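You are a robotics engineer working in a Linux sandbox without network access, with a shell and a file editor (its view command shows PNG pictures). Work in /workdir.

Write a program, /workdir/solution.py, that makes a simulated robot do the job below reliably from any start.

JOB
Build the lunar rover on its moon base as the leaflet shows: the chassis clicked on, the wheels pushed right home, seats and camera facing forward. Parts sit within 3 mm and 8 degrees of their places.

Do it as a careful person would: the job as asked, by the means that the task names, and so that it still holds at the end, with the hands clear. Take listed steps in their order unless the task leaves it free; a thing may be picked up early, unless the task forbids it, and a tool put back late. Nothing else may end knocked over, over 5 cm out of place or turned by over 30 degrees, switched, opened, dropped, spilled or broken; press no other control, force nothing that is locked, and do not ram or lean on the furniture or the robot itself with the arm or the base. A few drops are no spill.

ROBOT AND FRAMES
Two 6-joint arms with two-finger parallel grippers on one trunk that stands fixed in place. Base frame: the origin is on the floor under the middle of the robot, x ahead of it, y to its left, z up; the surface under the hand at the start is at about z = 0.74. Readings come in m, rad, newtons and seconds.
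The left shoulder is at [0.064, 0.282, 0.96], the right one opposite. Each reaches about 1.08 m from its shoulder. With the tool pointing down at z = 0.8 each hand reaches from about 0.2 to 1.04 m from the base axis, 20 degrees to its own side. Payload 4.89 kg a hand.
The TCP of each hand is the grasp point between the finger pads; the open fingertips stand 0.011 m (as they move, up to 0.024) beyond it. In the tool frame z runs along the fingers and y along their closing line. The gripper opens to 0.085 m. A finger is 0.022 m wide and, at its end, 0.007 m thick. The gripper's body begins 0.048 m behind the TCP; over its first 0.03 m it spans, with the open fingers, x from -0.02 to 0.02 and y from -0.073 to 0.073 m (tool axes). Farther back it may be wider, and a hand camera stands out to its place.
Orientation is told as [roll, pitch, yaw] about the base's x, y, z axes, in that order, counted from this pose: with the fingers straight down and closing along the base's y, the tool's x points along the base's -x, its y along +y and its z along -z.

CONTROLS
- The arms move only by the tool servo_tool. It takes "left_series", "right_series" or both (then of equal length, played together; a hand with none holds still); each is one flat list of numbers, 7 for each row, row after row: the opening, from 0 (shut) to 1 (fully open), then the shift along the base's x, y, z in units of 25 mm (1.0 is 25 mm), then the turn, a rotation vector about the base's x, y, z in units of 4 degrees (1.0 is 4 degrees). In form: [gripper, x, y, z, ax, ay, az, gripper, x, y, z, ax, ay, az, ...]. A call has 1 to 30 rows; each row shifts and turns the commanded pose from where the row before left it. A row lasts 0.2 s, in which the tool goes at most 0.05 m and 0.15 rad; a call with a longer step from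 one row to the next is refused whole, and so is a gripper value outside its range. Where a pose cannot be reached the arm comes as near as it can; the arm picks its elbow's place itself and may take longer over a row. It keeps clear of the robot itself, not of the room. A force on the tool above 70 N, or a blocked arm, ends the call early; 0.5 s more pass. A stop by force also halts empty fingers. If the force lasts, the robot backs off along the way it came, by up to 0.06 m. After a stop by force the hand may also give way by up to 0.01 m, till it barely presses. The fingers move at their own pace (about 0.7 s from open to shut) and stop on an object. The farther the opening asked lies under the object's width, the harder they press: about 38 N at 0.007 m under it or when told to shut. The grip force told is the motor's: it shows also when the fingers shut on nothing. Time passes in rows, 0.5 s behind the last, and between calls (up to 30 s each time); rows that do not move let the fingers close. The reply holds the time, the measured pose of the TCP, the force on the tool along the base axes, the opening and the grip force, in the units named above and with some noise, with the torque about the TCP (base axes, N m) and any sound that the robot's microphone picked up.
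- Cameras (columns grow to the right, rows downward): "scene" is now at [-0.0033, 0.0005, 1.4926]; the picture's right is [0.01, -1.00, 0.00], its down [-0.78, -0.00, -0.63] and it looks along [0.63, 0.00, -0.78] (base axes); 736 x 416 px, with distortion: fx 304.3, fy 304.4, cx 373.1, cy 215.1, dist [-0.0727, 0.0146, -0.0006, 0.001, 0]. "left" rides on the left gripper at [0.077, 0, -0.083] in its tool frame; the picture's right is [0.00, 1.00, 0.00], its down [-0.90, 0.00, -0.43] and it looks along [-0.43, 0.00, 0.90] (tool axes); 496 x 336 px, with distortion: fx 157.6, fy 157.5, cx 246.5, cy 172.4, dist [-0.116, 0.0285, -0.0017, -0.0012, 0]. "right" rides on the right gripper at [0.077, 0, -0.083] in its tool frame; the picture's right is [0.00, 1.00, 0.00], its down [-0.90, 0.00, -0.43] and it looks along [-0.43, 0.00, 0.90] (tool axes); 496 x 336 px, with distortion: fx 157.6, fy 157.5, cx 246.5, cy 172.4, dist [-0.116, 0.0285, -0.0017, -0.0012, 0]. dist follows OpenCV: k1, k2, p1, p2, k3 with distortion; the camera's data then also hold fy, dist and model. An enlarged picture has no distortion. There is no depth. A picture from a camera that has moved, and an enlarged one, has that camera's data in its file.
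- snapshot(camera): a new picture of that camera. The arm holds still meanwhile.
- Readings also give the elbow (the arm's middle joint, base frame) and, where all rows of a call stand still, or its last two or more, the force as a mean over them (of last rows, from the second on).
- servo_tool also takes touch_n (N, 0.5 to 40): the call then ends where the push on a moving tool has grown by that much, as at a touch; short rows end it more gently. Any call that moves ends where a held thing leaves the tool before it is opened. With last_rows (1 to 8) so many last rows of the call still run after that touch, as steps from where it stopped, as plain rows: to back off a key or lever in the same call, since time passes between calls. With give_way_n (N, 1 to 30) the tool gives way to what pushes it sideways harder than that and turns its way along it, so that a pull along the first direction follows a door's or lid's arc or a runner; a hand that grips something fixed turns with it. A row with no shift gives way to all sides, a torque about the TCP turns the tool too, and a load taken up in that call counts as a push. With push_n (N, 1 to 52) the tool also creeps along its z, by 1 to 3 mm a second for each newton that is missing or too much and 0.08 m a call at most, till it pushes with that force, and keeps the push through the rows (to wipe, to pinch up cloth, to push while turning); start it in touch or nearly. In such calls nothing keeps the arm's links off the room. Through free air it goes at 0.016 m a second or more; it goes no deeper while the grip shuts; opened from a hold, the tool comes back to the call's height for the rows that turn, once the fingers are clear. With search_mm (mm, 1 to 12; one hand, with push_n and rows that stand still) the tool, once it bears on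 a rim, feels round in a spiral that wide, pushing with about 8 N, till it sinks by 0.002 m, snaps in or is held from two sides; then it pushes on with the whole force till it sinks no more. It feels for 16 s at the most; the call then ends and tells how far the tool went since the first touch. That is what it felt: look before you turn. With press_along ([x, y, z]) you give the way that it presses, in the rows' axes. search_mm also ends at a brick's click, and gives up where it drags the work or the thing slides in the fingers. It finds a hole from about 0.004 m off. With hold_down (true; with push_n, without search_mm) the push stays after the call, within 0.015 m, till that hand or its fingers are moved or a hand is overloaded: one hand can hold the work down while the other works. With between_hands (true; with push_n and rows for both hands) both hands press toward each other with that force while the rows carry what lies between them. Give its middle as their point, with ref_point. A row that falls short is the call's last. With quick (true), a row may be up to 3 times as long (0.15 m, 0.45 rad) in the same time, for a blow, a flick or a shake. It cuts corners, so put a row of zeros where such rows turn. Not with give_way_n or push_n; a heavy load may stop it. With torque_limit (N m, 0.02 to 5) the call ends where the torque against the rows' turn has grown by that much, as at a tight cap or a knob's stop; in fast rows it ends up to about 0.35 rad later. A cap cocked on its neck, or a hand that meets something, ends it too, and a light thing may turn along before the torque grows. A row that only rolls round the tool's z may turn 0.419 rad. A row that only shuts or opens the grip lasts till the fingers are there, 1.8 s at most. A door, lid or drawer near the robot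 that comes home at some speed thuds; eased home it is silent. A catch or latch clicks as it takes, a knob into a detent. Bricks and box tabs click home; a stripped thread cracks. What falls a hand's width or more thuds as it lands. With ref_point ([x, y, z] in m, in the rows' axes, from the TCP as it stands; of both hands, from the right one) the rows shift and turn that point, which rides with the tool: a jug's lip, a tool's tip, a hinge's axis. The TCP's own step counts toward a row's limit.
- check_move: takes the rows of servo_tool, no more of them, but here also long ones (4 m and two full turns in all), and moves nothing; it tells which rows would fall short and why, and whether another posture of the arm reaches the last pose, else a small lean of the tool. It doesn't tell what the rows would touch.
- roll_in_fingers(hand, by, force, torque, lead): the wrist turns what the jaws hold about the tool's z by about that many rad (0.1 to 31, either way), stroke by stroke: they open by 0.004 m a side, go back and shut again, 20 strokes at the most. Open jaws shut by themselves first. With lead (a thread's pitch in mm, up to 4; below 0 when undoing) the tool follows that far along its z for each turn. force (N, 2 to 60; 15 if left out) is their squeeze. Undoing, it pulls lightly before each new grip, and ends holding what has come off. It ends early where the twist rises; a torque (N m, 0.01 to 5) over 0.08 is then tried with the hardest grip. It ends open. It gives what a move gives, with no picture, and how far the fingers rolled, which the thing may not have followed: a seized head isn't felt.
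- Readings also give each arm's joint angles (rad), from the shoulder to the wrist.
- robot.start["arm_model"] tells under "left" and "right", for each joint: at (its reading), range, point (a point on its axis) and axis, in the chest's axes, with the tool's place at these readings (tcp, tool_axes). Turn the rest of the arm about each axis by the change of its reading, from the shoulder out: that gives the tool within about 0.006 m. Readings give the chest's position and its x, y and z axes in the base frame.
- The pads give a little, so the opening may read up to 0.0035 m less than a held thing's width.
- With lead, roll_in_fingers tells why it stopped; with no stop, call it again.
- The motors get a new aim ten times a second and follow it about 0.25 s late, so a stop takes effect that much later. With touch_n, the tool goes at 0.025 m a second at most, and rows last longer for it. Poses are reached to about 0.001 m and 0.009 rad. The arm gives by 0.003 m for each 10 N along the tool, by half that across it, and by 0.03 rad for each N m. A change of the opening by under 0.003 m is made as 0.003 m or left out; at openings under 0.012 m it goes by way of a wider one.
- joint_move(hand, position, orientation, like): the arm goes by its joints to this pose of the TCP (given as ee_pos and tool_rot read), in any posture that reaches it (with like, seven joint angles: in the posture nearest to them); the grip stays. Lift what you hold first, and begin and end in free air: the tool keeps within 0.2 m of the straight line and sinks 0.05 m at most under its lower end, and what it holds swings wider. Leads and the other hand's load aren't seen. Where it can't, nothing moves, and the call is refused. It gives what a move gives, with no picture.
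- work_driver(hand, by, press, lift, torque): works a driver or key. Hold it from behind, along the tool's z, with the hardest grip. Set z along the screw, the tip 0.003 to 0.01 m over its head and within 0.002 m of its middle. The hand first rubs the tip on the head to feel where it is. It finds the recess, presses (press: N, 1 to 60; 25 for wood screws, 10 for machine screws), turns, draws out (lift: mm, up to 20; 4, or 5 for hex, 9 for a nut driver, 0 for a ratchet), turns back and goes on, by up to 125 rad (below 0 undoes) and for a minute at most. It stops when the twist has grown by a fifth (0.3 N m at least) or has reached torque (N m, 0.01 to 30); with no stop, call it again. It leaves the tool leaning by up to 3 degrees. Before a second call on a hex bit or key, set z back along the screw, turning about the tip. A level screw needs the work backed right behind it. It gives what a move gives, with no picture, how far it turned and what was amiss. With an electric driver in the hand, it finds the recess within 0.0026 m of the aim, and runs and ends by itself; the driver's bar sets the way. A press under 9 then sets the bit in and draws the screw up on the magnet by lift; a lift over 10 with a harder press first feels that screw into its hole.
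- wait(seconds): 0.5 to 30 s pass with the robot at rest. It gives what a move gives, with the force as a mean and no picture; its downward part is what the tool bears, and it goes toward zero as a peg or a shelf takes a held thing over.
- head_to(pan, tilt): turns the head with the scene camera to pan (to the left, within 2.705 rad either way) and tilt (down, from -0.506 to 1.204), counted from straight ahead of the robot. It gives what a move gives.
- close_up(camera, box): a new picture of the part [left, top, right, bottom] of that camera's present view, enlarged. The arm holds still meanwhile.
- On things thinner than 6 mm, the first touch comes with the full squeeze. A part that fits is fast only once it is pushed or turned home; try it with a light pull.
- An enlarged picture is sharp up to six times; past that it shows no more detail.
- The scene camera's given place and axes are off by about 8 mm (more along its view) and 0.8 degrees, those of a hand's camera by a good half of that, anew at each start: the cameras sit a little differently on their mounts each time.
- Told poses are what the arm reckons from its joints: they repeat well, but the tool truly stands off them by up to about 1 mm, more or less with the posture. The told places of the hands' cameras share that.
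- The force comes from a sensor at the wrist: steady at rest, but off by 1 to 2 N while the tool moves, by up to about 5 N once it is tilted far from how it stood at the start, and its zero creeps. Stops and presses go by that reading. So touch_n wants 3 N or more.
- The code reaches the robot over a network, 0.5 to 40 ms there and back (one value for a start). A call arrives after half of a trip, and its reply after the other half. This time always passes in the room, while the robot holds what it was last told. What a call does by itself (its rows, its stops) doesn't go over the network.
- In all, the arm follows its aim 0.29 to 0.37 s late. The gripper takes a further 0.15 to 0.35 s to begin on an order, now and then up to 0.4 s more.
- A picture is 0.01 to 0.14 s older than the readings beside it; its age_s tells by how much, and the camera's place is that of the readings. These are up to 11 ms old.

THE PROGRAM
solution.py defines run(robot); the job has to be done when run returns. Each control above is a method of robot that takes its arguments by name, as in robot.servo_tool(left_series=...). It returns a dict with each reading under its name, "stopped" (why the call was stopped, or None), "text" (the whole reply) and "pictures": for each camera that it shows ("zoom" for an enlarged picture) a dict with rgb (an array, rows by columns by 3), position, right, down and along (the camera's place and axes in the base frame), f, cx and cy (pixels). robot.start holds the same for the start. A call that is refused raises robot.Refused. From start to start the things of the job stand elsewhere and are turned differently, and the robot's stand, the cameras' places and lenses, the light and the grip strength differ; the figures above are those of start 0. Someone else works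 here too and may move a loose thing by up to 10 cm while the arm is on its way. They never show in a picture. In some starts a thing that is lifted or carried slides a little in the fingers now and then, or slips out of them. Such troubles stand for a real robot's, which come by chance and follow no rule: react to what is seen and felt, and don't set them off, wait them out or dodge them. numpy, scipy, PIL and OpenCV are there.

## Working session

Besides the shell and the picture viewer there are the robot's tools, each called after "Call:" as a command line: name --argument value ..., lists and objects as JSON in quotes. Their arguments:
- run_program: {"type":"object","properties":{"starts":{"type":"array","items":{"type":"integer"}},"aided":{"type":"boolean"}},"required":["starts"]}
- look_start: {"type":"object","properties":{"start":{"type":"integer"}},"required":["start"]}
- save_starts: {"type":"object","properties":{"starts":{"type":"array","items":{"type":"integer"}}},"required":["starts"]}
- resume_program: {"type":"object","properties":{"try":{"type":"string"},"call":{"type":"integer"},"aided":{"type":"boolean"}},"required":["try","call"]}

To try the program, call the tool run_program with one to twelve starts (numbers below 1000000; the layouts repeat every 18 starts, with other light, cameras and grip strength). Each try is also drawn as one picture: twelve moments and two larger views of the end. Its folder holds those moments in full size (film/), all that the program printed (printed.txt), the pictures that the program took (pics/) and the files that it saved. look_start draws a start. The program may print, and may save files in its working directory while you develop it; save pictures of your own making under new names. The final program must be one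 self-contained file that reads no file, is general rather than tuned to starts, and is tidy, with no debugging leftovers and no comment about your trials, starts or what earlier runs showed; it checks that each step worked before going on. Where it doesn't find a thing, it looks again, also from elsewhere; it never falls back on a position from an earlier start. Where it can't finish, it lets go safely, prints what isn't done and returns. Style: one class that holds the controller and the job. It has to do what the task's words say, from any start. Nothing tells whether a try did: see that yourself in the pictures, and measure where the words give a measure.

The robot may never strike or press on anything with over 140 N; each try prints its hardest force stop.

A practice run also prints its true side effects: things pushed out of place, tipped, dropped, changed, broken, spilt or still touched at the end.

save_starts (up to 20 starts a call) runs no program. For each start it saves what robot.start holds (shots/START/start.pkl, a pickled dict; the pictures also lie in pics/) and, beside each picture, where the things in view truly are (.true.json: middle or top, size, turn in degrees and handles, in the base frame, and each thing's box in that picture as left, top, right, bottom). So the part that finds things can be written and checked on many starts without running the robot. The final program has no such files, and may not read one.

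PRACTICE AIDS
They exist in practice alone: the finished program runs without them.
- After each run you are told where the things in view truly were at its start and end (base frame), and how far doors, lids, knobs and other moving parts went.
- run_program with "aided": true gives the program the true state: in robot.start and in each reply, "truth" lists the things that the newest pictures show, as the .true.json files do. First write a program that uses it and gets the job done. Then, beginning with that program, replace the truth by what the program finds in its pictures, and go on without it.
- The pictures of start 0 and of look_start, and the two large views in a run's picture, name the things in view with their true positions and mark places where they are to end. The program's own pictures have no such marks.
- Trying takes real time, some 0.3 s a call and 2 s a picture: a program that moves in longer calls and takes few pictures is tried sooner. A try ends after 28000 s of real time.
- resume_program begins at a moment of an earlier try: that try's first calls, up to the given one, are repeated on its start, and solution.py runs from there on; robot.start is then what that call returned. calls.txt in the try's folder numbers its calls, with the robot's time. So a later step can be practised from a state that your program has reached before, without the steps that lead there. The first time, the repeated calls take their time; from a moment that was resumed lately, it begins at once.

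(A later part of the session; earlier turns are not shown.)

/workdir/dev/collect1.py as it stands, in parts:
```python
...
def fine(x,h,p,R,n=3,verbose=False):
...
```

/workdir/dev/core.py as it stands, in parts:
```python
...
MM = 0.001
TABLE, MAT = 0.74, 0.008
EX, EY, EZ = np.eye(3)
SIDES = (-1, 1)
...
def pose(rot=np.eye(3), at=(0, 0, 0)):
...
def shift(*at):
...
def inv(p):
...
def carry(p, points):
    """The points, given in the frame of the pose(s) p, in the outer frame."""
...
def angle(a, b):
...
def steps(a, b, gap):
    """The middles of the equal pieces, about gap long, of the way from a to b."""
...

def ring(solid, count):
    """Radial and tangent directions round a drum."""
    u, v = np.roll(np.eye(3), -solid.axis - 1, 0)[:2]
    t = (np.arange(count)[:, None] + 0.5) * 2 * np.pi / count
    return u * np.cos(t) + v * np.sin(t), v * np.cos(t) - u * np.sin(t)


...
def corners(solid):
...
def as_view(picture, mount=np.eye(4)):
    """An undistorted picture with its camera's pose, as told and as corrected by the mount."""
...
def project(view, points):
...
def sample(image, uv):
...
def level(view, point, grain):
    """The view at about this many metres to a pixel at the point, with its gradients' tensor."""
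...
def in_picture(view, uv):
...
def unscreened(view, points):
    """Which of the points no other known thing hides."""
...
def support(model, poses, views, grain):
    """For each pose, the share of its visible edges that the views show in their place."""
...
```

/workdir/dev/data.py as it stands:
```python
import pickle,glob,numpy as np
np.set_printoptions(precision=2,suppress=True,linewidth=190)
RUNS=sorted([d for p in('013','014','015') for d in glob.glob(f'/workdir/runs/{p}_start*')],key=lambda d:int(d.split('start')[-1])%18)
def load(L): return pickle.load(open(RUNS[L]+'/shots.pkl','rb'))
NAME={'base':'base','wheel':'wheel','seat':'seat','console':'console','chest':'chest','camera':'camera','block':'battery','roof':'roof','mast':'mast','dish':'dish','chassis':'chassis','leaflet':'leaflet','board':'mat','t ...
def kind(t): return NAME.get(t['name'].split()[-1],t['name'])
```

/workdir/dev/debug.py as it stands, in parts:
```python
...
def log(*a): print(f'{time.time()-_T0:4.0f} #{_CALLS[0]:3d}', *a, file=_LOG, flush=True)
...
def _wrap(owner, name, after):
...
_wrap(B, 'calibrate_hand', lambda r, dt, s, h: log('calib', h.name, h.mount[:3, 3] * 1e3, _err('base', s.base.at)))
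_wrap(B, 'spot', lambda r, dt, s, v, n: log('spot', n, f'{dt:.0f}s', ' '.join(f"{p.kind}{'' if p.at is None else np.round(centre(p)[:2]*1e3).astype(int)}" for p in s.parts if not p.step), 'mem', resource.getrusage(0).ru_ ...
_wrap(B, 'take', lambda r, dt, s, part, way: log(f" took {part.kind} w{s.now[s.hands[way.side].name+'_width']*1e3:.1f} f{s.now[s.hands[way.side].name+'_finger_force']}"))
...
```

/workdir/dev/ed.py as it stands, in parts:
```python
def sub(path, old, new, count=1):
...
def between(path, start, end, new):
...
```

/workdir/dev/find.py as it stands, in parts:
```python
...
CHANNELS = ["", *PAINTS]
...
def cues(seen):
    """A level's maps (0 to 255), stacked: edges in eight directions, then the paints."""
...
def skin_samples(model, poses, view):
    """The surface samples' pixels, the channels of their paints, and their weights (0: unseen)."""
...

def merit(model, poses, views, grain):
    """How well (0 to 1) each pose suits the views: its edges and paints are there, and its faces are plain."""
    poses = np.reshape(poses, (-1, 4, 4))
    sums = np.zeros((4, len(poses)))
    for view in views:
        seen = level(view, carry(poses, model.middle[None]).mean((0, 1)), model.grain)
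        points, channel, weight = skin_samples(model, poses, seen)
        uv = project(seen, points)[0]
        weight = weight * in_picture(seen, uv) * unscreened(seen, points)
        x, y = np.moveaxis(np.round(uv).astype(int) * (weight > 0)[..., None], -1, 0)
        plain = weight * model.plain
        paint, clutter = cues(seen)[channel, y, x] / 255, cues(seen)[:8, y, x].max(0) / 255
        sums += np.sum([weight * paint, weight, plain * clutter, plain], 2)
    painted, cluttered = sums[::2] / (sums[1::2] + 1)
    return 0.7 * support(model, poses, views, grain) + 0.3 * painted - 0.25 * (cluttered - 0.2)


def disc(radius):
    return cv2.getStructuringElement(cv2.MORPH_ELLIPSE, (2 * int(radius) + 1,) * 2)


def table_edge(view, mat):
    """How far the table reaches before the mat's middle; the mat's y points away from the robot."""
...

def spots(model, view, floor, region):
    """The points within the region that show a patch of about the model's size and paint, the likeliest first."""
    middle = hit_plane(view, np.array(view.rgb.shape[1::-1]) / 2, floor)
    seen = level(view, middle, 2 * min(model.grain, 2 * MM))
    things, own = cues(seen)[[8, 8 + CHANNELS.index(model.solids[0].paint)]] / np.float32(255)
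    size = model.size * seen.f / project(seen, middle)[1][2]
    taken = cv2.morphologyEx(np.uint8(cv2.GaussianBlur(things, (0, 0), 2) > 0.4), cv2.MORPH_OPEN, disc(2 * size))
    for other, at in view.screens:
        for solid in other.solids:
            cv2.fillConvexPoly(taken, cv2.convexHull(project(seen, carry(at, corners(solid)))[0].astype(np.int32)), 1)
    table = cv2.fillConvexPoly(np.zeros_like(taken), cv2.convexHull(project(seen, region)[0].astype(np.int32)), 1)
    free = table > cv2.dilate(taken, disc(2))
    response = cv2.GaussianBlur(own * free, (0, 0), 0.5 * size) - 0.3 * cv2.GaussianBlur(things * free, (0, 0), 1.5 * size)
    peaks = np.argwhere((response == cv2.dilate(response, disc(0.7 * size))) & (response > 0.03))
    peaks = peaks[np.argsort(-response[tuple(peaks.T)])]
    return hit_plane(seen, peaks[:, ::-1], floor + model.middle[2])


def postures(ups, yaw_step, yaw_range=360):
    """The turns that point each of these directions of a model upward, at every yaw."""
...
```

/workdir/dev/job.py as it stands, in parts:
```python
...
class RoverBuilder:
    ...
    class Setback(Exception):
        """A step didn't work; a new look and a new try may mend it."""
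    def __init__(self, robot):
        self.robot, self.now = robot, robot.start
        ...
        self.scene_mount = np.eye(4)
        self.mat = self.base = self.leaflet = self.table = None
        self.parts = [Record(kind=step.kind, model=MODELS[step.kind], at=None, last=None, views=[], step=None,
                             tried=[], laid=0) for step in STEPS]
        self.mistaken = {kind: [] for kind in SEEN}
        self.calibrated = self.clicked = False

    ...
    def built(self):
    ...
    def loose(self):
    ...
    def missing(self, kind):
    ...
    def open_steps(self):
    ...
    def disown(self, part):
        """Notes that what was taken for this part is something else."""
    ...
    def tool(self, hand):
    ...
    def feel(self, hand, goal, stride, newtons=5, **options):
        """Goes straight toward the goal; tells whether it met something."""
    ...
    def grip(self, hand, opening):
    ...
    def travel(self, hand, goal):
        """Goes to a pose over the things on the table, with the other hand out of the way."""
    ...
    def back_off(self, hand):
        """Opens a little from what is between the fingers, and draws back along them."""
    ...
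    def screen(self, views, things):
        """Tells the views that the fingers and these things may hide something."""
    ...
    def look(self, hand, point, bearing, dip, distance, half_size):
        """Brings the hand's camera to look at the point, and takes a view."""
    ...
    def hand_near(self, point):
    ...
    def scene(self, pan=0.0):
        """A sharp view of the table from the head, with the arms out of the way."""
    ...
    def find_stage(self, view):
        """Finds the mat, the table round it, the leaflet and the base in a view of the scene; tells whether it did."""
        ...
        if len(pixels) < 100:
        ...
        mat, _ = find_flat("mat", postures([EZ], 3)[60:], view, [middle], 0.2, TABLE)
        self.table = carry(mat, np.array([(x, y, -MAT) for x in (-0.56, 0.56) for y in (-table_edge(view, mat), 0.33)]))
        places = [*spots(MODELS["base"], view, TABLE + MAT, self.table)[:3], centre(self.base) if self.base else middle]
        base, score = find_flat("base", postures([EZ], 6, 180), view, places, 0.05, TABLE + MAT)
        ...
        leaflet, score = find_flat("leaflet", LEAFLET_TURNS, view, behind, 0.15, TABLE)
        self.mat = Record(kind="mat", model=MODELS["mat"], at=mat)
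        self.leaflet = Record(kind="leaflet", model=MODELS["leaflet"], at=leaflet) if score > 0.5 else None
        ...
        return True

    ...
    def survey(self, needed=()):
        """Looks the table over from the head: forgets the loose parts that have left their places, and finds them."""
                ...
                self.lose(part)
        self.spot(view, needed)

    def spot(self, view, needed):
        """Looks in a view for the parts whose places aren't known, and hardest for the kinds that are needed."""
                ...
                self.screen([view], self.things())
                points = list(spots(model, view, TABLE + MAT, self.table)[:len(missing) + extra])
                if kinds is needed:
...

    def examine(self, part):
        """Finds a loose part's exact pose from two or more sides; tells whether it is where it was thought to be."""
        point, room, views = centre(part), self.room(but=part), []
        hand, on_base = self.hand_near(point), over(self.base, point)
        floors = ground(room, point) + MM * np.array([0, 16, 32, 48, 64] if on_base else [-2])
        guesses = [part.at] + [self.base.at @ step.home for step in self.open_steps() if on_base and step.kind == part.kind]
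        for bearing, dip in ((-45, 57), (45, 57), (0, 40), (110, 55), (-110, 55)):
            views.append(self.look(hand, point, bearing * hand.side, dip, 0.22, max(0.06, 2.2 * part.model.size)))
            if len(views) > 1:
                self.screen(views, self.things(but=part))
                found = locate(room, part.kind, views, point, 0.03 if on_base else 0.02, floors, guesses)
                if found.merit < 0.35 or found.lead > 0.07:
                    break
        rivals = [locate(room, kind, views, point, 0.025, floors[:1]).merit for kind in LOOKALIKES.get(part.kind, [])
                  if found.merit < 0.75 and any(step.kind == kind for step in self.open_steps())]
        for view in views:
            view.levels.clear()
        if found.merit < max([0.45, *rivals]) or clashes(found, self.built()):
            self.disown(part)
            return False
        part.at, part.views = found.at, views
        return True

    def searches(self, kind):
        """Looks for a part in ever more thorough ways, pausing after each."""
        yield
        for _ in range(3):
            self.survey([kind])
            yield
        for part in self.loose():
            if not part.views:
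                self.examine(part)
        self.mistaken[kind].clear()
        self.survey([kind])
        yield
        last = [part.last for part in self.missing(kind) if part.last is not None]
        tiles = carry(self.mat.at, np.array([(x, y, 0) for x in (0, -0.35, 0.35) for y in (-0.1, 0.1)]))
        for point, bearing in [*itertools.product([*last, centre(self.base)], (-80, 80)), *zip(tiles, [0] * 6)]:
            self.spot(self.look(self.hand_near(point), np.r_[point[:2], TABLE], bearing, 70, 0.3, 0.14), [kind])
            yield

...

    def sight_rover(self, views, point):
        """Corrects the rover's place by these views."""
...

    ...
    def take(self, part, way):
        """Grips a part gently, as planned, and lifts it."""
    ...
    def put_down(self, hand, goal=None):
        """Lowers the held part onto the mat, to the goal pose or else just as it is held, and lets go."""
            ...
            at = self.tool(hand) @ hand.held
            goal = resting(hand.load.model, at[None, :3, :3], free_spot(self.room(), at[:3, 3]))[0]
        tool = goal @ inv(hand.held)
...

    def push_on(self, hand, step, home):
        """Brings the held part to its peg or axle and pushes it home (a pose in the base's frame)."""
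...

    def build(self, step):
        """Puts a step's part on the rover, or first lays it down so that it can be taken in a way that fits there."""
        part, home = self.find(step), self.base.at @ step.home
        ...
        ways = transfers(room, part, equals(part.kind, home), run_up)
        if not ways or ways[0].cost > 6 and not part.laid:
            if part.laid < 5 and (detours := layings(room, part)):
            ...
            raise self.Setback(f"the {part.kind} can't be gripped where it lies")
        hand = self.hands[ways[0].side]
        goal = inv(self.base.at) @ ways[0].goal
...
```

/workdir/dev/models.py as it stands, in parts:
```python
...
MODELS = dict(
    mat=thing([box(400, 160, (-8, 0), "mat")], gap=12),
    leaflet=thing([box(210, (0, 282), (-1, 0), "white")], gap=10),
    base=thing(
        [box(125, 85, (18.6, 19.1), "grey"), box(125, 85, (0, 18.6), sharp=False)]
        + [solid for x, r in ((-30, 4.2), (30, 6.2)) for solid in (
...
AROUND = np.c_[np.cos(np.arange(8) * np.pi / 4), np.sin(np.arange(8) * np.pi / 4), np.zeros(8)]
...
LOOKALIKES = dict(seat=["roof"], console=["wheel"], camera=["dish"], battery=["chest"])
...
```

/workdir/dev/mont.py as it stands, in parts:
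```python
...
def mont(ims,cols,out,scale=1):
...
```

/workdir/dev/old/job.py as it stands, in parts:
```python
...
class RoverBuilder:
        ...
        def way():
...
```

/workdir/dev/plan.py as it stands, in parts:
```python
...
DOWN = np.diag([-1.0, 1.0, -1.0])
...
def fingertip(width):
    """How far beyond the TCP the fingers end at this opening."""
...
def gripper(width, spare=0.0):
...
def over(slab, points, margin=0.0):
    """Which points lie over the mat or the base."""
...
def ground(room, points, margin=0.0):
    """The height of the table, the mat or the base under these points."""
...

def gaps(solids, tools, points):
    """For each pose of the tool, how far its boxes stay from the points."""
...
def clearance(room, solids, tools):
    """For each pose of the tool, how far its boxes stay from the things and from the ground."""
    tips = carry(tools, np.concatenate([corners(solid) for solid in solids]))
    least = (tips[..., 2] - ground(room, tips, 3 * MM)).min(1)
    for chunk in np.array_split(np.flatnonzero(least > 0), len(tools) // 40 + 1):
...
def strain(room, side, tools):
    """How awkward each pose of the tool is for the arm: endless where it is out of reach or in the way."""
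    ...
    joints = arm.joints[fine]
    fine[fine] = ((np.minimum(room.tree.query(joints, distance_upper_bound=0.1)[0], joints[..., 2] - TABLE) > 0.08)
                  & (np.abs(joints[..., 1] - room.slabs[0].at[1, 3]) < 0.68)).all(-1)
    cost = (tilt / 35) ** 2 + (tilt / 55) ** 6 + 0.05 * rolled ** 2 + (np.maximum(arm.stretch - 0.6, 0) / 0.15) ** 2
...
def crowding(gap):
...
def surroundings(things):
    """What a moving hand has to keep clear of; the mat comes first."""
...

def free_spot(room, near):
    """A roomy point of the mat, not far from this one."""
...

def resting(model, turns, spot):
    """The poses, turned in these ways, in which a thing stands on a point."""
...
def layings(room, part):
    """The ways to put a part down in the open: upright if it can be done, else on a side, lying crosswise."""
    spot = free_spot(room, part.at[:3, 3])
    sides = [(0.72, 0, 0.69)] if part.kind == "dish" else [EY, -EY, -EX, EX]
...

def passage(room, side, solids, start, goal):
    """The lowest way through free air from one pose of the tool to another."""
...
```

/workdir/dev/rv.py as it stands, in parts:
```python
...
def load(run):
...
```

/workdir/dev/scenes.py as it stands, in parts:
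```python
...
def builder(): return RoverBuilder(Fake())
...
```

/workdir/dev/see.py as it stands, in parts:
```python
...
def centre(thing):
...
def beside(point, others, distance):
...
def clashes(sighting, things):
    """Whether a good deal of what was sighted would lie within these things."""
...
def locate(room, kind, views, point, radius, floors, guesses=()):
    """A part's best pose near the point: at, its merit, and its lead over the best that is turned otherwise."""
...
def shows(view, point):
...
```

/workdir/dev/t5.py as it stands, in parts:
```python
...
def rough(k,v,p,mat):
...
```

View /tmp/o.png

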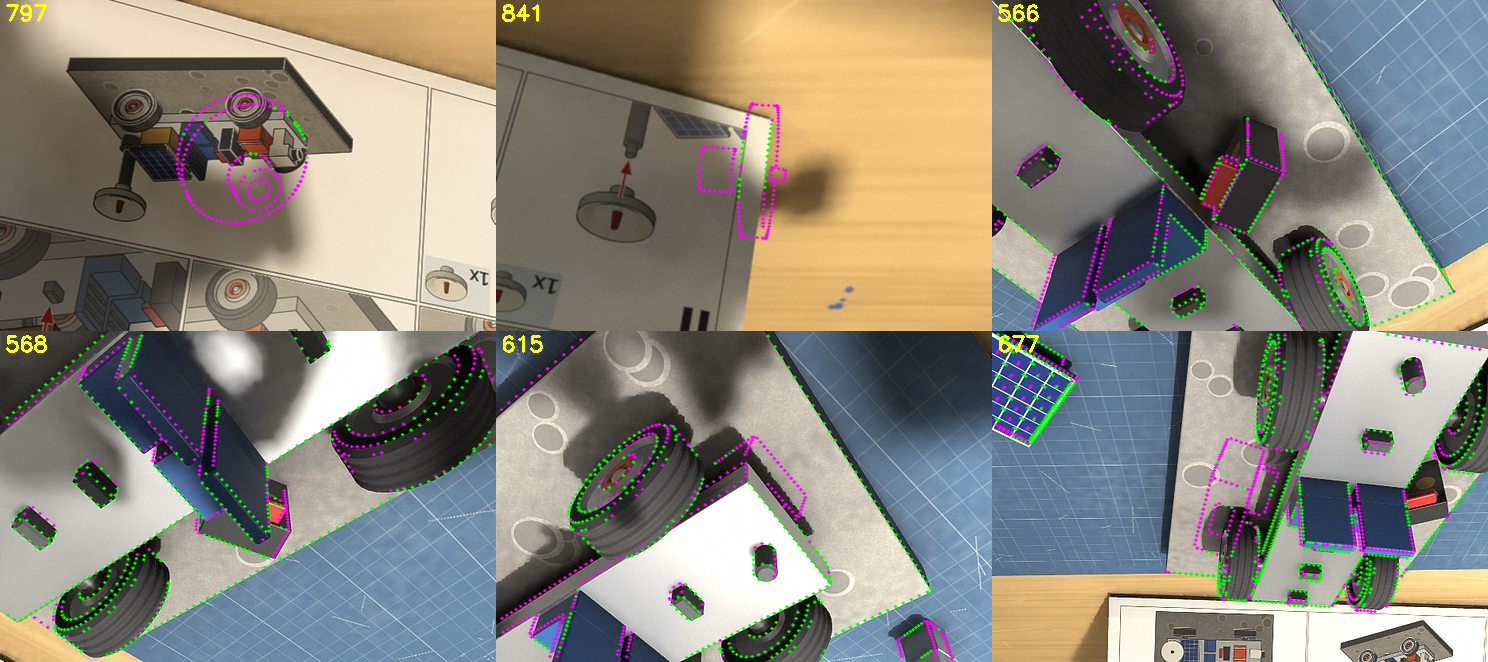

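```bash
cd /workdir/dev; cat scenes.py ts.py tsall.sh; ls /tmp/sc | head -40; ls ../runs/026_start123 ../runs/026_start123/film
```

```text
"""collect scene mosaics (+ calibrated mount, truth) of real runs and of the 18-layout dataset -> /tmp/sc/NAME.pkl"""
from job import *
import pickle,glob,json,os,sys
from PIL import Image
from data import kind
os.makedirs('/tmp/sc',exist_ok=True)
class Fake:
    def __init__(s): s.start=pickle.load(open('/workdir/shots/0/start.pkl','rb'))
def builder(): return RoverBuilder(Fake())
def store(name,pic,tr,base=None):
    me=builder(); v=as_view(pic); v.hand=[]
    assert me.find_stage(v),name
    if base is None:
        t=next(t for t in tr if kind(t)=='base'); base=pose(turn([0,0,np.radians(t['yaw'])]),np.array(t['centre'])-[0,0,.024])
    me.base.at=base; me.calibrate_scene(v)
    pickle.dump((pic,me.scene_mount,base,tr),open(f'/tmp/sc/{name}.pkl','wb')); print(name,end=' ',flush=True)
if __name__=='__main__':
    for L in range(18):
        if not os.path.exists(f'/tmp/sc/L{L}.pkl'): store(f'L{L}',*pickle.load(open(f'/tmp/mosaic{L}.pkl','rb')))
    for d in sorted(glob.glob('/workdir/runs/0*')):
        n=os.path.basename(d)
        if int(n[:3])<18 or n[:3] in('020','021') or os.path.exists(f'/tmp/sc/{n}.pkl') or not os.path.exists(d+'/views.pkl'): continue
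        V=pickle.load(open(d+'/views.pkl','rb'))
        tiles=[dict(json.load(open(j)),rgb=np.array(Image.open(j[:-4]+'png').convert('RGB'))) for j in sorted(glob.glob(d+'/pics/*_zoom.json'))[:12]]
        v=next(v for v in V if len(v['things'])>5)
        tr={}
        for u in V[:12]:
            for t in u['truth'] or []: tr.setdefault((t['name'],*np.round(np.array(t['centre'][:2])*50)),t)
        L=int(n.split('start')[1])%18
        store(n,mosaic(tiles),pickle.load(open(f'/tmp/mosaic{L}.pkl','rb'))[1],next(a for k,a,_ in v['things'] if k=='base'))
from scenes import *
import job,time
np.set_printoptions(precision=2,suppress=True,linewidth=200)
def go(name,verbose=False):
    pic,mount,base,tr=pickle.load(open(f'/tmp/sc/{name}.pkl','rb'))
    me=builder(); me.base=Record(kind='base',model=MODELS['base'],at=base); me.scene_mount=mount
    v=as_view(pic,mount); v.hand=[]; me.find_stage(v); F=[]
    def loc(*a,**k): F.append(locate(*a,**k)); return F[-1]
    job.locate=loc; t0=time.time(); me.spot(v,[]); line=f'{name} {len(F)} {time.time()-t0:.0f}s '
    for p in me.parts:
        if p.at is None: line+=f'[{p.kind} MISSING] '; continue
        c=centre(p); t=min([t for t in tr if kind(t)==p.kind],key=lambda t:np.linalg.norm(t['centre']-c)); d=np.linalg.norm(t['centre']-c)*1e3
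        s=next((f for f in F if f.at is p.at),None); s=s.merit if s else 0
        riv=max([(f.merit,f.kind) for f in F if f.kind!=p.kind and np.linalg.norm((centre(f)-c)[:2])<.022],default=(0,''))
        if d>12 or s<.66 or riv[0]>s-.05: line+=f"{p.kind} {s:.2f}{'!!%.0f'%d if d>12 else ''}{f'({riv[1]} {riv[0]:.2f})' if riv[0]>s-.05 else ''} "
    print(line,flush=True)
    if verbose:
        for f in F:
            c=centre(f); t=min(tr,key=lambda t:np.linalg.norm(t['centre']-c)); print(f'   {f.kind} {f.merit:.2f} T{angle(f.at[:3,2],EZ):.0f} on {kind(t)} {np.linalg.norm(t["centre"]-c)*1e3:.0f}') if f.merit>.55 and np.linalg.norm(t['centre']-c)<.04 else 0
    return me,v,F
if __name__=='__main__':
    for n in sys.argv[1:]: go(n,len(sys.argv)==2)
#!/bin/bash
N=($(ls /tmp/sc | sed 's/.pkl//')); H=$((${#N[@]}/2)); (OMP_NUM_THREADS=1 timeout 570 python ts.py ${N[@]:0:$H} > /tmp/a.txt 2>&1 & OMP_NUM_THREADS=1 timeout 570 python ts.py ${N[@]:$H} > /tmp/b.txt 2>&1; wait); cat /tmp/a.txt /tmp/b.txt
018_start0.pkl
018_start1.pkl
018_start3.pkl
019_start0.pkl
019_start2.pkl
019_start3.pkl
019_start4.pkl
019_start5.pkl
019_start6.pkl
L0.pkl
L1.pkl
L10.pkl
L11.pkl
L12.pkl
L13.pkl
L14.pkl
L15.pkl
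L16.pkl
L17.pkl
L2.pkl
L3.pkl
L4.pkl
L5.pkl
L6.pkl
L7.pkl
L8.pkl
L9.pkl
../runs/026_start123:
calls.txt
film
film.png
log.txt
pics
printed.txt
solution.py
views.pkl

../runs/026_start123/film:
00_0s.png
01_39s.png
02_82s.png
03_141s.png
04_199s.png
05_284s.png
06_354s.png
07_495s.png
08_683s.png
09_890s.png
10_988s.png
11_1126s.png
```

```bash
cd /workdir/dev; cat > t28.py <<'E'
from scenes import *
from mont import mont
ims=[]
for name in ('L0','L5','L10','L16'):
    pic,mount,base,tr=pickle.load(open(f'/tmp/sc/{name}.pkl','rb'))
    me=builder(); me.base=Record(kind='base',model=MODELS['base'],at=base); me.scene_mount=mount
    v=as_view(pic,mount); v.hand=[]; me.find_stage(v)
    mat=me.mat.at
    xs,ys=np.arange(-.4,.4,.001),np.arange(-.16,.16,.001)
    g=carry(mat,np.stack([*np.meshgrid(xs,ys[::-1]),np.zeros((len(ys),len(xs)))],-1).reshape(-1,3))
    im=sample(v.rgb,project(v,g)[0]).reshape(len(ys),len(xs),3).copy()
    seen=level(v,mat[:3,3],2*MM)
    c=sample(cues(seen)[8+CHANNELS.index('mat')],project(seen,g)[0]).reshape(len(ys),len(xs))
    im2=im.copy(); im2[c<100]=(255,0,255)
    ims+= [im,im2]
mont(ims,2,'/tmp/o.png')
E
python t28.py
```

```text
(no output)
```

View /tmp/o.png

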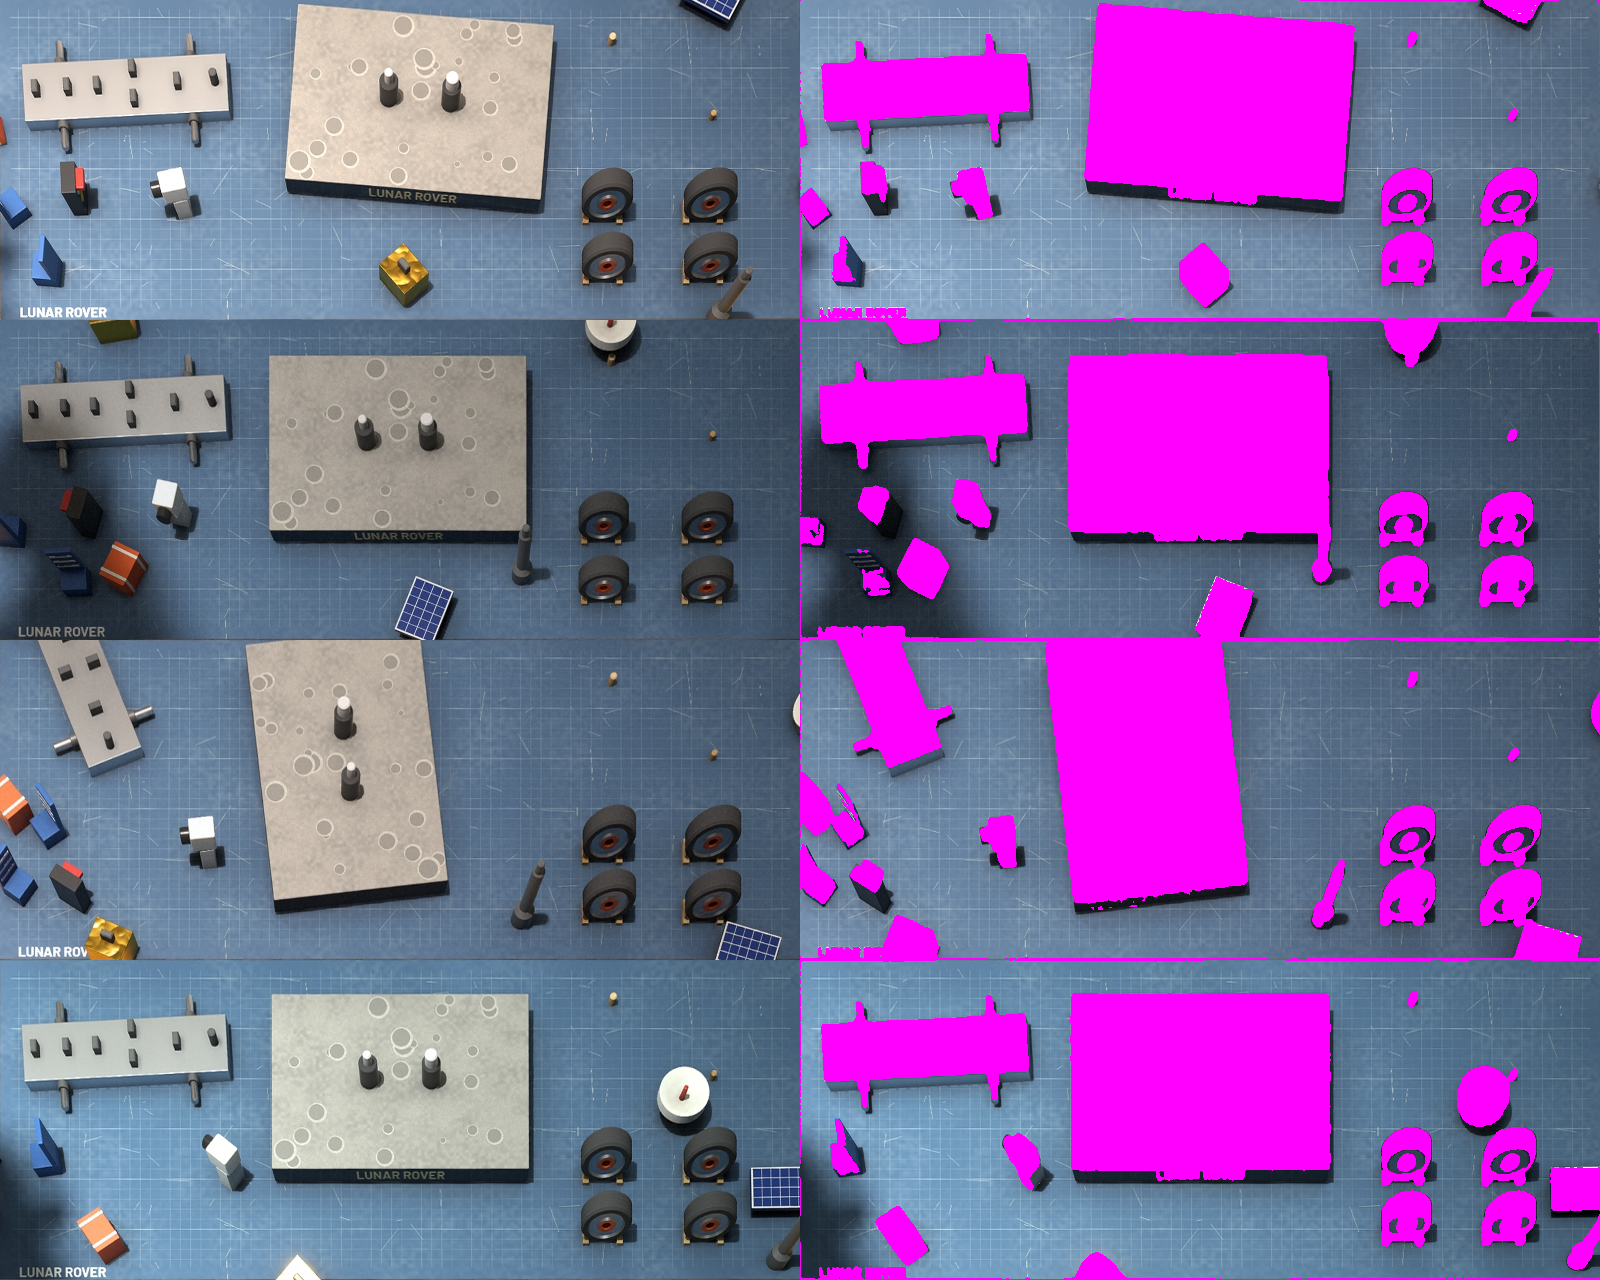

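```bash
cd /workdir/dev; mkdir -p old/v026; cp core.py find.py models.py plan.py see.py job.py old/v026/; cat > /tmp/e.py <<'E'
from ed import *
# hidden sightings count for less
between('find.py','def merit(','def disc(','''def merit(model, poses, views, grain):
    """How well (0 to 1) each pose suits the views: edges and paints are there, faces are plain, and enough shows."""
    poses = np.reshape(poses, (-1, 4, 4))
    sums = np.zeros((6, len(poses)))
    for view in views:
        seen = level(view, carry(poses, model.middle[None]).mean((0, 1)), model.grain)
        points, channel, facing = skin_samples(model, poses, seen)
        uv = project(seen, points)[0]
        facing = facing * in_picture(seen, uv)
        weight = facing * unscreened(seen, points)
        x, y = np.moveaxis(np.round(uv).astype(int) * (weight > 0)[..., None], -1, 0)
        plain = weight * model.plain
        paint, clutter = cues(seen)[channel, y, x] / 255, cues(seen)[:8, y, x].max(0) / 255
        sums += np.sum([weight * paint, weight, plain * clutter, plain, weight, facing], 2)
    painted, cluttered, shown = sums[::2] / (sums[1::2] + 1)
    return (0.7 * support(model, poses, views, grain) + 0.3 * painted - 0.25 * (cluttered - 0.2)
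            - 0.8 * np.maximum(0.45 - shown, 0))


''')
sub('find.py','''def spots(''','''def woodwork(view, mat):
    """The points of the mat on which wooden pegs and cradles stand."""
    seen = level(view, mat[:3, 3], 2 * MM)
    grid = carry(mat, flat_grid(0.38, 0.14, 3 * MM))
    return grid[sample(cues(seen)[8 + CHANNELS.index("wood")], project(seen, grid)[0]) > 60]


def spots(''')
sub('core.py','''def ring(''','''def flat_grid(half_x, half_y, gap):
    return np.array(list(itertools.product(steps(-half_x, half_x, gap), steps(-half_y, half_y, gap), [0])))


def ring(''')
between('plan.py','def free_spot(','def resting(','''def free_spot(room, model, at):
    """A roomy point of the mat for a part, not far from where it is."""
    mat = room.slabs[0]
    grid = carry(mat.at, flat_grid(0.36, 0.12, 0.02))
    body = (model.rough.points - model.middle) @ at[:2, :3].T
    space = KDTree(np.r_[room.points, mat.woodwork][:, :2]).query(grid[:, None, :2] + body)[0].min(1)
    return grid[np.argmax(np.minimum(space, 0.05) - 0.05 * np.linalg.norm(grid - at[:3, 3], axis=1))]


''')
sub('plan.py','free_spot(room, part.at[:3, 3])','free_spot(room, part.model, part.at)')
sub('plan.py','''def passage(''','''def dragging(room, part):
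    """The best way, if any, to draw a part into the open with shut fingertips on its top."""
    points = carry(part.at, part.model.points)
    top = points[points[:, 2] > points[:, 2].max() - MM].mean(0)
    hindrances = KDTree(room.points[room.points[:, 2] > points[:, 2].min() + 3 * MM, :2])
    pull = max(0.04 * AROUND, key=lambda pull: sum(
        np.minimum(hindrances.query((points + share * pull)[:, :2])[0], 0.02).mean() for share in (0.25, 0.5, 1))
        - 0.02 * np.linalg.norm(top + pull - room.slabs[0].at[:3, 3]))
    tools = pose(postures([EZ, *(EZ + 0.4 * AROUND), *(EZ + 0.8 * AROUND)], 30) @ DOWN, top) @ shift(0, 0, -fingertip(0))
    gap = np.min([clearance(room, gripper(0), shift(share * pull) @ tools) for share in (0, 0.5, 1)], 0)
    costs = np.array([strain(room, side, tools) for side in SIDES]) + crowding(gap)
    hand, best = np.unravel_index(costs.argmin(), costs.shape)
    return Record(side=SIDES[hand], tool=tools[best], pull=pull) if np.isfinite(costs.min()) else None


def passage(''')
sub('plan.py','''    """For each pose of the tool, how far its boxes stay from the things and from the ground."""
    tips = carry(tools, np.concatenate([corners(solid) for solid in solids]))
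    least = (tips[..., 2] - ground(room, tips, 3 * MM)).min(1)''','''    """For each pose of the tool, how far its boxes stay from the things, the ground and the walls."""
    tips = carry(tools, np.concatenate([corners(solid) for solid in solids]))
    least = np.minimum(tips[..., 2] - ground(room, tips, 3 * MM), from_walls(room, tips)).min(1)''')
sub('plan.py','''def gaps(''','''def from_walls(room, points):
    return WALLS - np.abs(points[..., 1] - room.slabs[0].at[1, 3])


def gaps(''')
sub('plan.py','''    fine[fine] = ((np.minimum(room.tree.query(joints, distance_upper_bound=0.1)[0], joints[..., 2] - TABLE) > 0.08)
                  & (np.abs(joints[..., 1] - room.slabs[0].at[1, 3]) < 0.68)).all(-1)''','''    from_things = room.tree.query(joints, distance_upper_bound=0.1)[0]
    fine[fine] = np.min([from_things, joints[..., 2] - TABLE, from_walls(room, joints)], (0, -1), initial=1) > 0.08''')
sub('core.py','TABLE, MAT = 0.74, 0.008','TABLE, MAT, WALLS = 0.74, 0.008, 0.76')
sub('job.py','''self.mat = Record(kind="mat", model=MODELS["mat"], at=mat)''','''self.mat = Record(kind="mat", model=MODELS["mat"], at=mat, woodwork=woodwork(view, mat))''')
sub('job.py','''        self.table = carry(mat, np.array([(x, y, -MAT) for x in (-0.56, 0.56) for y in (-table_edge(view, mat), 0.33)]))
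        places = [*spots(MODELS["base"], view, TABLE + MAT, self.table)[:3], centre(self.base) if self.base else middle]''','''        table = np.array([(x, y, -MAT) for x in SIDES for y in (-table_edge(view, mat), 0.33)])
        self.bench, self.table = (carry(mat, table * [half, 1, 1]) for half in (0.56, WALLS + 0.02))
        places = [*spots(MODELS["base"], view, TABLE + MAT, self.bench)[:3], centre(self.base) if self.base else middle]''')
sub('job.py','self.mat = self.base = self.leaflet = self.table = None','self.mat = self.base = self.leaflet = self.bench = self.table = None')
sub('job.py','''    def spot(self, view, needed):''','''    def spot(self, view, needed, region):''')
sub('job.py','''points = list(spots(model, view, TABLE + MAT, self.table)[:len(missing) + extra])''','''points = list(spots(model, view, TABLE + MAT, region)[:len(missing) + extra])''')
sub('job.py','self.spot(view, needed)\n','self.spot(view, needed, self.bench)\n')
between('job.py','    def examine(','    def sight_rover(','''    def examine(self, part):
        """Looks at a loose part closely; tells whether it is there, about where it was thought to be."""
        point, room, views = centre(part), self.room(but=part), []
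        hand, on_base = self.hand_near(point), over(self.base, point)
        floors, guesses = [ground(room, point) - 2 * MM], [part.at]
        if on_base:
            homes = [self.base.at @ step.home for step in self.open_steps() if step.kind == part.kind]
            floors = [*(ground(room, point) + MM * np.arange(0, 65, 16)), homes[0][2, 3]]
            guesses += homes
        for bearing, dip in ((-45, 57), (45, 57), (0, 40), (110, 55), (-110, 55)):
            try:
                views.append(self.look(hand, point, bearing * hand.side, dip, 0.22, max(0.06, 2.2 * part.model.size)))
            except self.Setback:
                self.disown(part)
                raise
            if len(views) > 1:
                self.screen(views, self.things(but=part))
                found = locate(room, part.kind, views, point, 0.03 if on_base else 0.02, floors, guesses)
                if found.merit < 0.35 or found.lead > 0.07:
                    break
        rivals = [locate(room, kind, views, point, 0.025, floors[:1]).merit for kind in LOOKALIKES.get(part.kind, [])
                  if found.merit < 0.75 and any(step.kind == kind for step in self.open_steps())]
        for view in views:
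            view.levels.clear()
        if found.merit < max([0.45, *rivals]) or clashes(found, self.built()):
            self.disown(part)
            return False
        part.at, part.views, part.merit = found.at, views, found.merit
        return True

    def searches(self, step):
        """Looks for a step's part in ever more thorough ways, pausing after each."""
        kind, home = step.kind, self.base.at @ step.home
        yield
        for part in self.missing(kind):
            if part.last is not None and beside(part.last, [home[:3, 3]], 0.03):
                part.at = home
                yield
        for _ in range(3):
            self.survey([kind])
            yield
        for part in self.loose():
            if not part.views:
                self.examine(part)
        self.mistaken[kind].clear()
        self.survey([kind])
        yield
        last = [part.last for part in self.missing(kind) if part.last is not None]
        tiles = carry(self.mat.at, flat_grid(0.5, 0.2, 0.25))
        for point, bearing in [*itertools.product([*last, centre(self.base)], (-80, 80)), *zip(tiles, [0] * 8)]:
            view = self.look(self.hand_near(point), np.r_[point[:2], TABLE], bearing, 70, 0.3, 0.14)
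            self.spot(view, [kind], self.table)
            yield
        for pan in (-0.5, 0.5, -0.6, 0.6):
            self.spot(self.scene(pan), [kind], self.table)
            yield

    def find(self, step):
        """The loose part, examined, that is to go on in this step."""
        for _ in self.searches(step):
            home = (self.base.at @ step.home)[:3, 3]
            for part in sorted(self.loose(), key=lambda part: np.linalg.norm(centre(part) - home)):
                if part.kind == step.kind and (part.views or self.examine(part)):
                    return part
        raise self.Setback(f"the {step.kind} can't be found")

''')
sub('job.py','free_spot(self.room(), at[:3, 3]))[0]','free_spot(self.room(), hand.load.model, at))[0]')
sub('job.py','''    def push_on(''','''    def drag(self, part, way):
        """Draws a part along the ground, with shut fingertips lightly on its top."""
        hand = self.hands[way.side]
        self.grip(hand, 0.0)
        self.travel(hand, way.tool @ shift(0, 0, -0.04))
        part.views = []
        if self.feel(hand, shift(0, 0, -6 * MM) @ way.tool, 1.5 * MM, 3):
            self.feel(hand, shift(way.pull - 1.5 * MM * EZ) @ hand.aim, 3 * MM, 10)
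            part.at = shift(0.7 * way.pull) @ part.at
        self.back_off(hand)

    def push_on(''')
between('job.py','        if not ways or ways[0].cost > 6','        hand = self.hands[ways[0].side]','''        if (not ways or ways[0].cost > 6 and not part.moves) and self.make_handy(part, room, not ways):
            return
        if not ways:
            self.disown(part)
            raise self.Setback(f"the {part.kind} can't be gripped where it lies")
''')
sub('job.py','''    def build(self, step):
        """Puts a step's part on the rover, or first lays it down so that it can be taken in a way that fits there."""''','''    def make_handy(self, part, room, must):
        """Lays a part down afresh or, if it must, draws it into the open; tells whether it did."""
        if part.moves > 7:
            return False
        if ways := layings(room, part):
            self.take(part, ways[0])
            self.put_down(self.hands[ways[0].side], ways[0].goal)
        elif must and part.merit > 0.58 and (way := dragging(room, part)):
            self.drag(part, way)
        else:
            return False
        part.tried.clear()
        part.moves += 1
        return True

    def build(self, step):
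        """Puts a step's part on the rover, or first moves it so that it can be taken in a way that fits there."""''')
sub('job.py','tried=[], laid=0)','merit=0, tried=[], moves=0)')
sub('debug.py',"lambda r, dt, s, v, n: log('spot'","lambda r, dt, s, v, n, reg: log('spot'")
sub('ts.py','me.spot(v,[])','me.spot(v,[],me.bench)')
E
PYTHONPATH=. python /tmp/e.py; cat > t29.py <<'E'
from rv import *
import scenes
from scenes import builder
np.set_printoptions(precision=3,suppress=True)
for name in ('L0','L5','L10','L16','019_start2','019_start6'):
    pic,mount,base,tr=pickle.load(open(f'/tmp/sc/{name}.pkl','rb'))
    me=builder(); me.base=Record(kind='base',model=MODELS['base'],at=base); me.scene_mount=mount
    v=as_view(pic,mount); v.hand=[]; me.find_stage(v)
    w=carry(inv(me.mat.at),me.mat.woodwork)[:,:2]
    print(name,len(w),sorted({(int(round(x*20)*5),int(round(y*20)*5)) for x,y in w if x>.15}))
V={v['call']:v for v in load('026_start120')}
v=V[568]; things=[Record(kind=k,model=MODELS[k],at=a,woodwork=np.zeros((0,3)),tried=[]) for k,a,_ in v['things']]
part=next(t for t in things if t.kind=='console'); rest=[t for t in things if t is not part]; room=surroundings(rest)
views=[view(V[c]) for c in (566,568)]
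for w in views: w.screens=w.hand+[(t.model,t.at) for t in rest if t.kind!='mat']
f=locate(room,'console',views,centre(part),.03,[.767],[part.at]); print(f.merit,f.lead); part.at=f.at
d=dragging(room,part); print(d.side,angle(d.tool[:3,2],-EZ),things[1].at[:3,:3].T@d.pull, inv(things[1].at)@part.at)
for run,calls,kind in (('026_start118',(795,797),'dish'),('026_start118',(839,841),'dish'),('026_start120',(613,615),'console'),('026_start120',(675,677),'console')):
    V=load(run); cs=np.array([v['call'] for v in V]); i=np.abs(cs-calls[1]).argmin(); vs=V[i-1:i+1]
    things=[Record(kind=k,model=MODELS[k],at=a) for k,a,_ in vs[1]['things']]; part=next(t for t in things if t.kind==kind); rest=[t for t in things if t is not part]; room=surroundings(rest)
    views=[view(v) for v in vs]
    for w in views: w.screens=w.hand+[(t.model,t.at) for t in rest if t.kind!='mat']
    f=locate(room,kind,views,centre(part),.03,[ground(room,centre(part))+k*.016 for k in range(3)],[part.at]); print(kind,f.merit,f.lead)
E
python t29.py
```

```text
L0 7664 [(15, 5), (15, 10), (15, 15), (20, -10), (20, -5), (20, 0), (20, 10), (20, 15), (25, -10), (25, -5), (25, 0), (30, -15), (30, -10), (30, -5), (30, 0), (30, 5), (30, 15), (35, -15), (35, -10), (35, -5), (35, 0)]
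L5 7974 [(20, -15), (20, -10), (20, -5), (20, 0), (20, 10), (20, 15), (25, -10), (25, -5), (25, 0), (25, 15), (30, -15), (30, -10), (30, -5), (30, 0), (30, 5), (35, -10), (35, -5), (35, 0)]
L10 6725 [(20, -10), (20, -5), (20, 0), (20, 10), (20, 15), (25, -10), (25, -5), (25, 0), (30, -15), (30, -10), (30, -5), (30, 0), (30, 5), (35, -15), (35, -10), (35, -5), (35, 0), (40, -15)]
L16 8016 [(20, -15), (20, -10), (20, -5), (20, 0), (20, 10), (20, 15), (25, -10), (25, -5), (25, 0), (25, 5), (30, -15), (30, -10), (30, -5), (30, 0), (30, 5), (35, -15), (35, -10), (35, -5), (35, 0), (40, -15), (40, -10), (40, -5)]
019_start2 7964 [(20, -15), (20, -10), (20, -5), (20, 0), (20, 10), (20, 15), (25, -10), (25, -5), (25, 0), (30, -15), (30, -10), (30, -5), (30, 0), (30, 5), (35, -15), (35, -10), (35, -5), (35, 0), (35, 5), (35, 10), (40, -15), (40, -10), (40, 5), (40, 10)]
019_start6 7340 [(15, 10), (15, 15), (20, -15), (20, -10), (20, -5), (20, 0), (20, 10), (20, 15), (25, -10), (25, -5), (25, 0), (30, -10), (30, -5), (30, 0), (30, 5), (30, 10), (30, 15), (35, -10), (35, -5), (35, 0), (35, 10), (35, 15), (40, 10), (40, 15)]
0.8679772064660628 0.14984390004488934
1 0.00017188861786743417 [ 0.007 -0.039  0.   ] [[ 0.854 -0.52   0.004 -0.001]
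 [ 0.52   0.854 -0.004 -0.046]
 [-0.001  0.005  1.     0.021]
 [ 0.     0.     0.     1.   ]]
dish 0.5044588369815568 0.05950816150391702
dish 0.36667619119891354 0.06758946053846693
console 0.4646656185825426 0.00985566249802744
console 0.4728524112044946 0.03146213896507438
```

```bash
cd /workdir/dev; sed -i 's/project(seen, grid)\[0\]) > 60\]/project(seen, grid)[0]) > 110]/' find.py; python t29.py | head -6; ./tsall.sh | cut -c1-170
```

```text
L0 122 [(20, -10), (20, -5), (20, 10), (30, -10), (30, -5), (30, 5), (35, -15)]
L5 66 [(20, -10), (20, -5), (20, 10), (20, 15), (30, -10), (30, -5), (30, 5)]
L10 109 [(20, -10), (20, -5), (20, 10), (30, -10), (30, -5), (30, 5)]
L16 63 [(20, -10), (20, -5), (20, 10), (30, -10), (30, -5), (30, 5)]
019_start2 87 [(20, -10), (20, -5), (20, 10), (30, -10), (30, -5), (30, 5)]
019_start6 78 [(20, -10), (20, -5), (20, 10), (30, -10), (30, -5), (30, 5)]
018_start0 34 17s 
018_start1 34 16s wheel 0.55(dish 0.53) 
018_start3 39 18s console 0.64 
019_start0 34 16s roof 0.64!!13 mast 0.67!!12 
019_start2 34 16s wheel 0.54 
019_start3 39 18s console 0.63 
019_start4 34 16s wheel 0.57 wheel 0.57 wheel 0.57 roof 0.64 
019_start5 34 16s wheel 0.61 
019_start6 34 16s wheel 0.55(dish 0.54) 
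L0 34 15s wheel 0.58 wheel 0.60(dish 0.57) roof 0.63!!15 
L1 34 15s wheel 0.53(dish 0.50) 
L10 38 16s chest 0.61!!19 
L11 43 19s wheel 0.62 wheel 0.65 wheel 0.66 seat 0.58 console 0.62 
L12 34 16s mast 0.66 
L13 40 19s wheel 0.55 wheel 0.56 wheel 0.56 wheel 0.64 battery 0.64 roof 0.60 
L14 34 15s wheel 0.61 
L15 34 15s 
L16 34 16s wheel 0.59 
L17 34 16s wheel 0.54 wheel 0.65 roof 0.66 
L2 40 20s wheel 0.55 wheel 0.55 wheel 0.66 battery 0.66 
L3 34 16s console 0.65 
L4 34 16s wheel 0.57 wheel 0.59 seat 0.65 roof 0.62 
L5 34 15s wheel 0.57 wheel 0.59(dish 0.56) wheel 0.60 wheel 0.65 
L6 34 15s wheel 0.54(dish 0.54) wheel 0.61 
L7 34 14s wheel 0.54 console 0.65 roof 0.63 
L8 39 17s battery 0.65(camera 0.63) roof 0.62 
L9 34 15s mast 0.67!!17 
```

```bash
cd /workdir/dev; sed -i '/^B.TRIES = 5/d' debug.py; cat >> debug.py <<'E'
_wrap(None, 'dragging', lambda r, dt, room, part: log(' plan drag', 'NONE' if r is None else f'SETBACK-like drag side{r.side} tilt 0/0', r and r.pull * 1e3))
E
sed -i 's/elif t.startswith(.plan.) and max/elif t.startswith("plan") and "drag" in t: notes.append(t)\n        elif t.startswith("plan") and max/' sm.py; python build.py debug
```

```text
1824 lines
```

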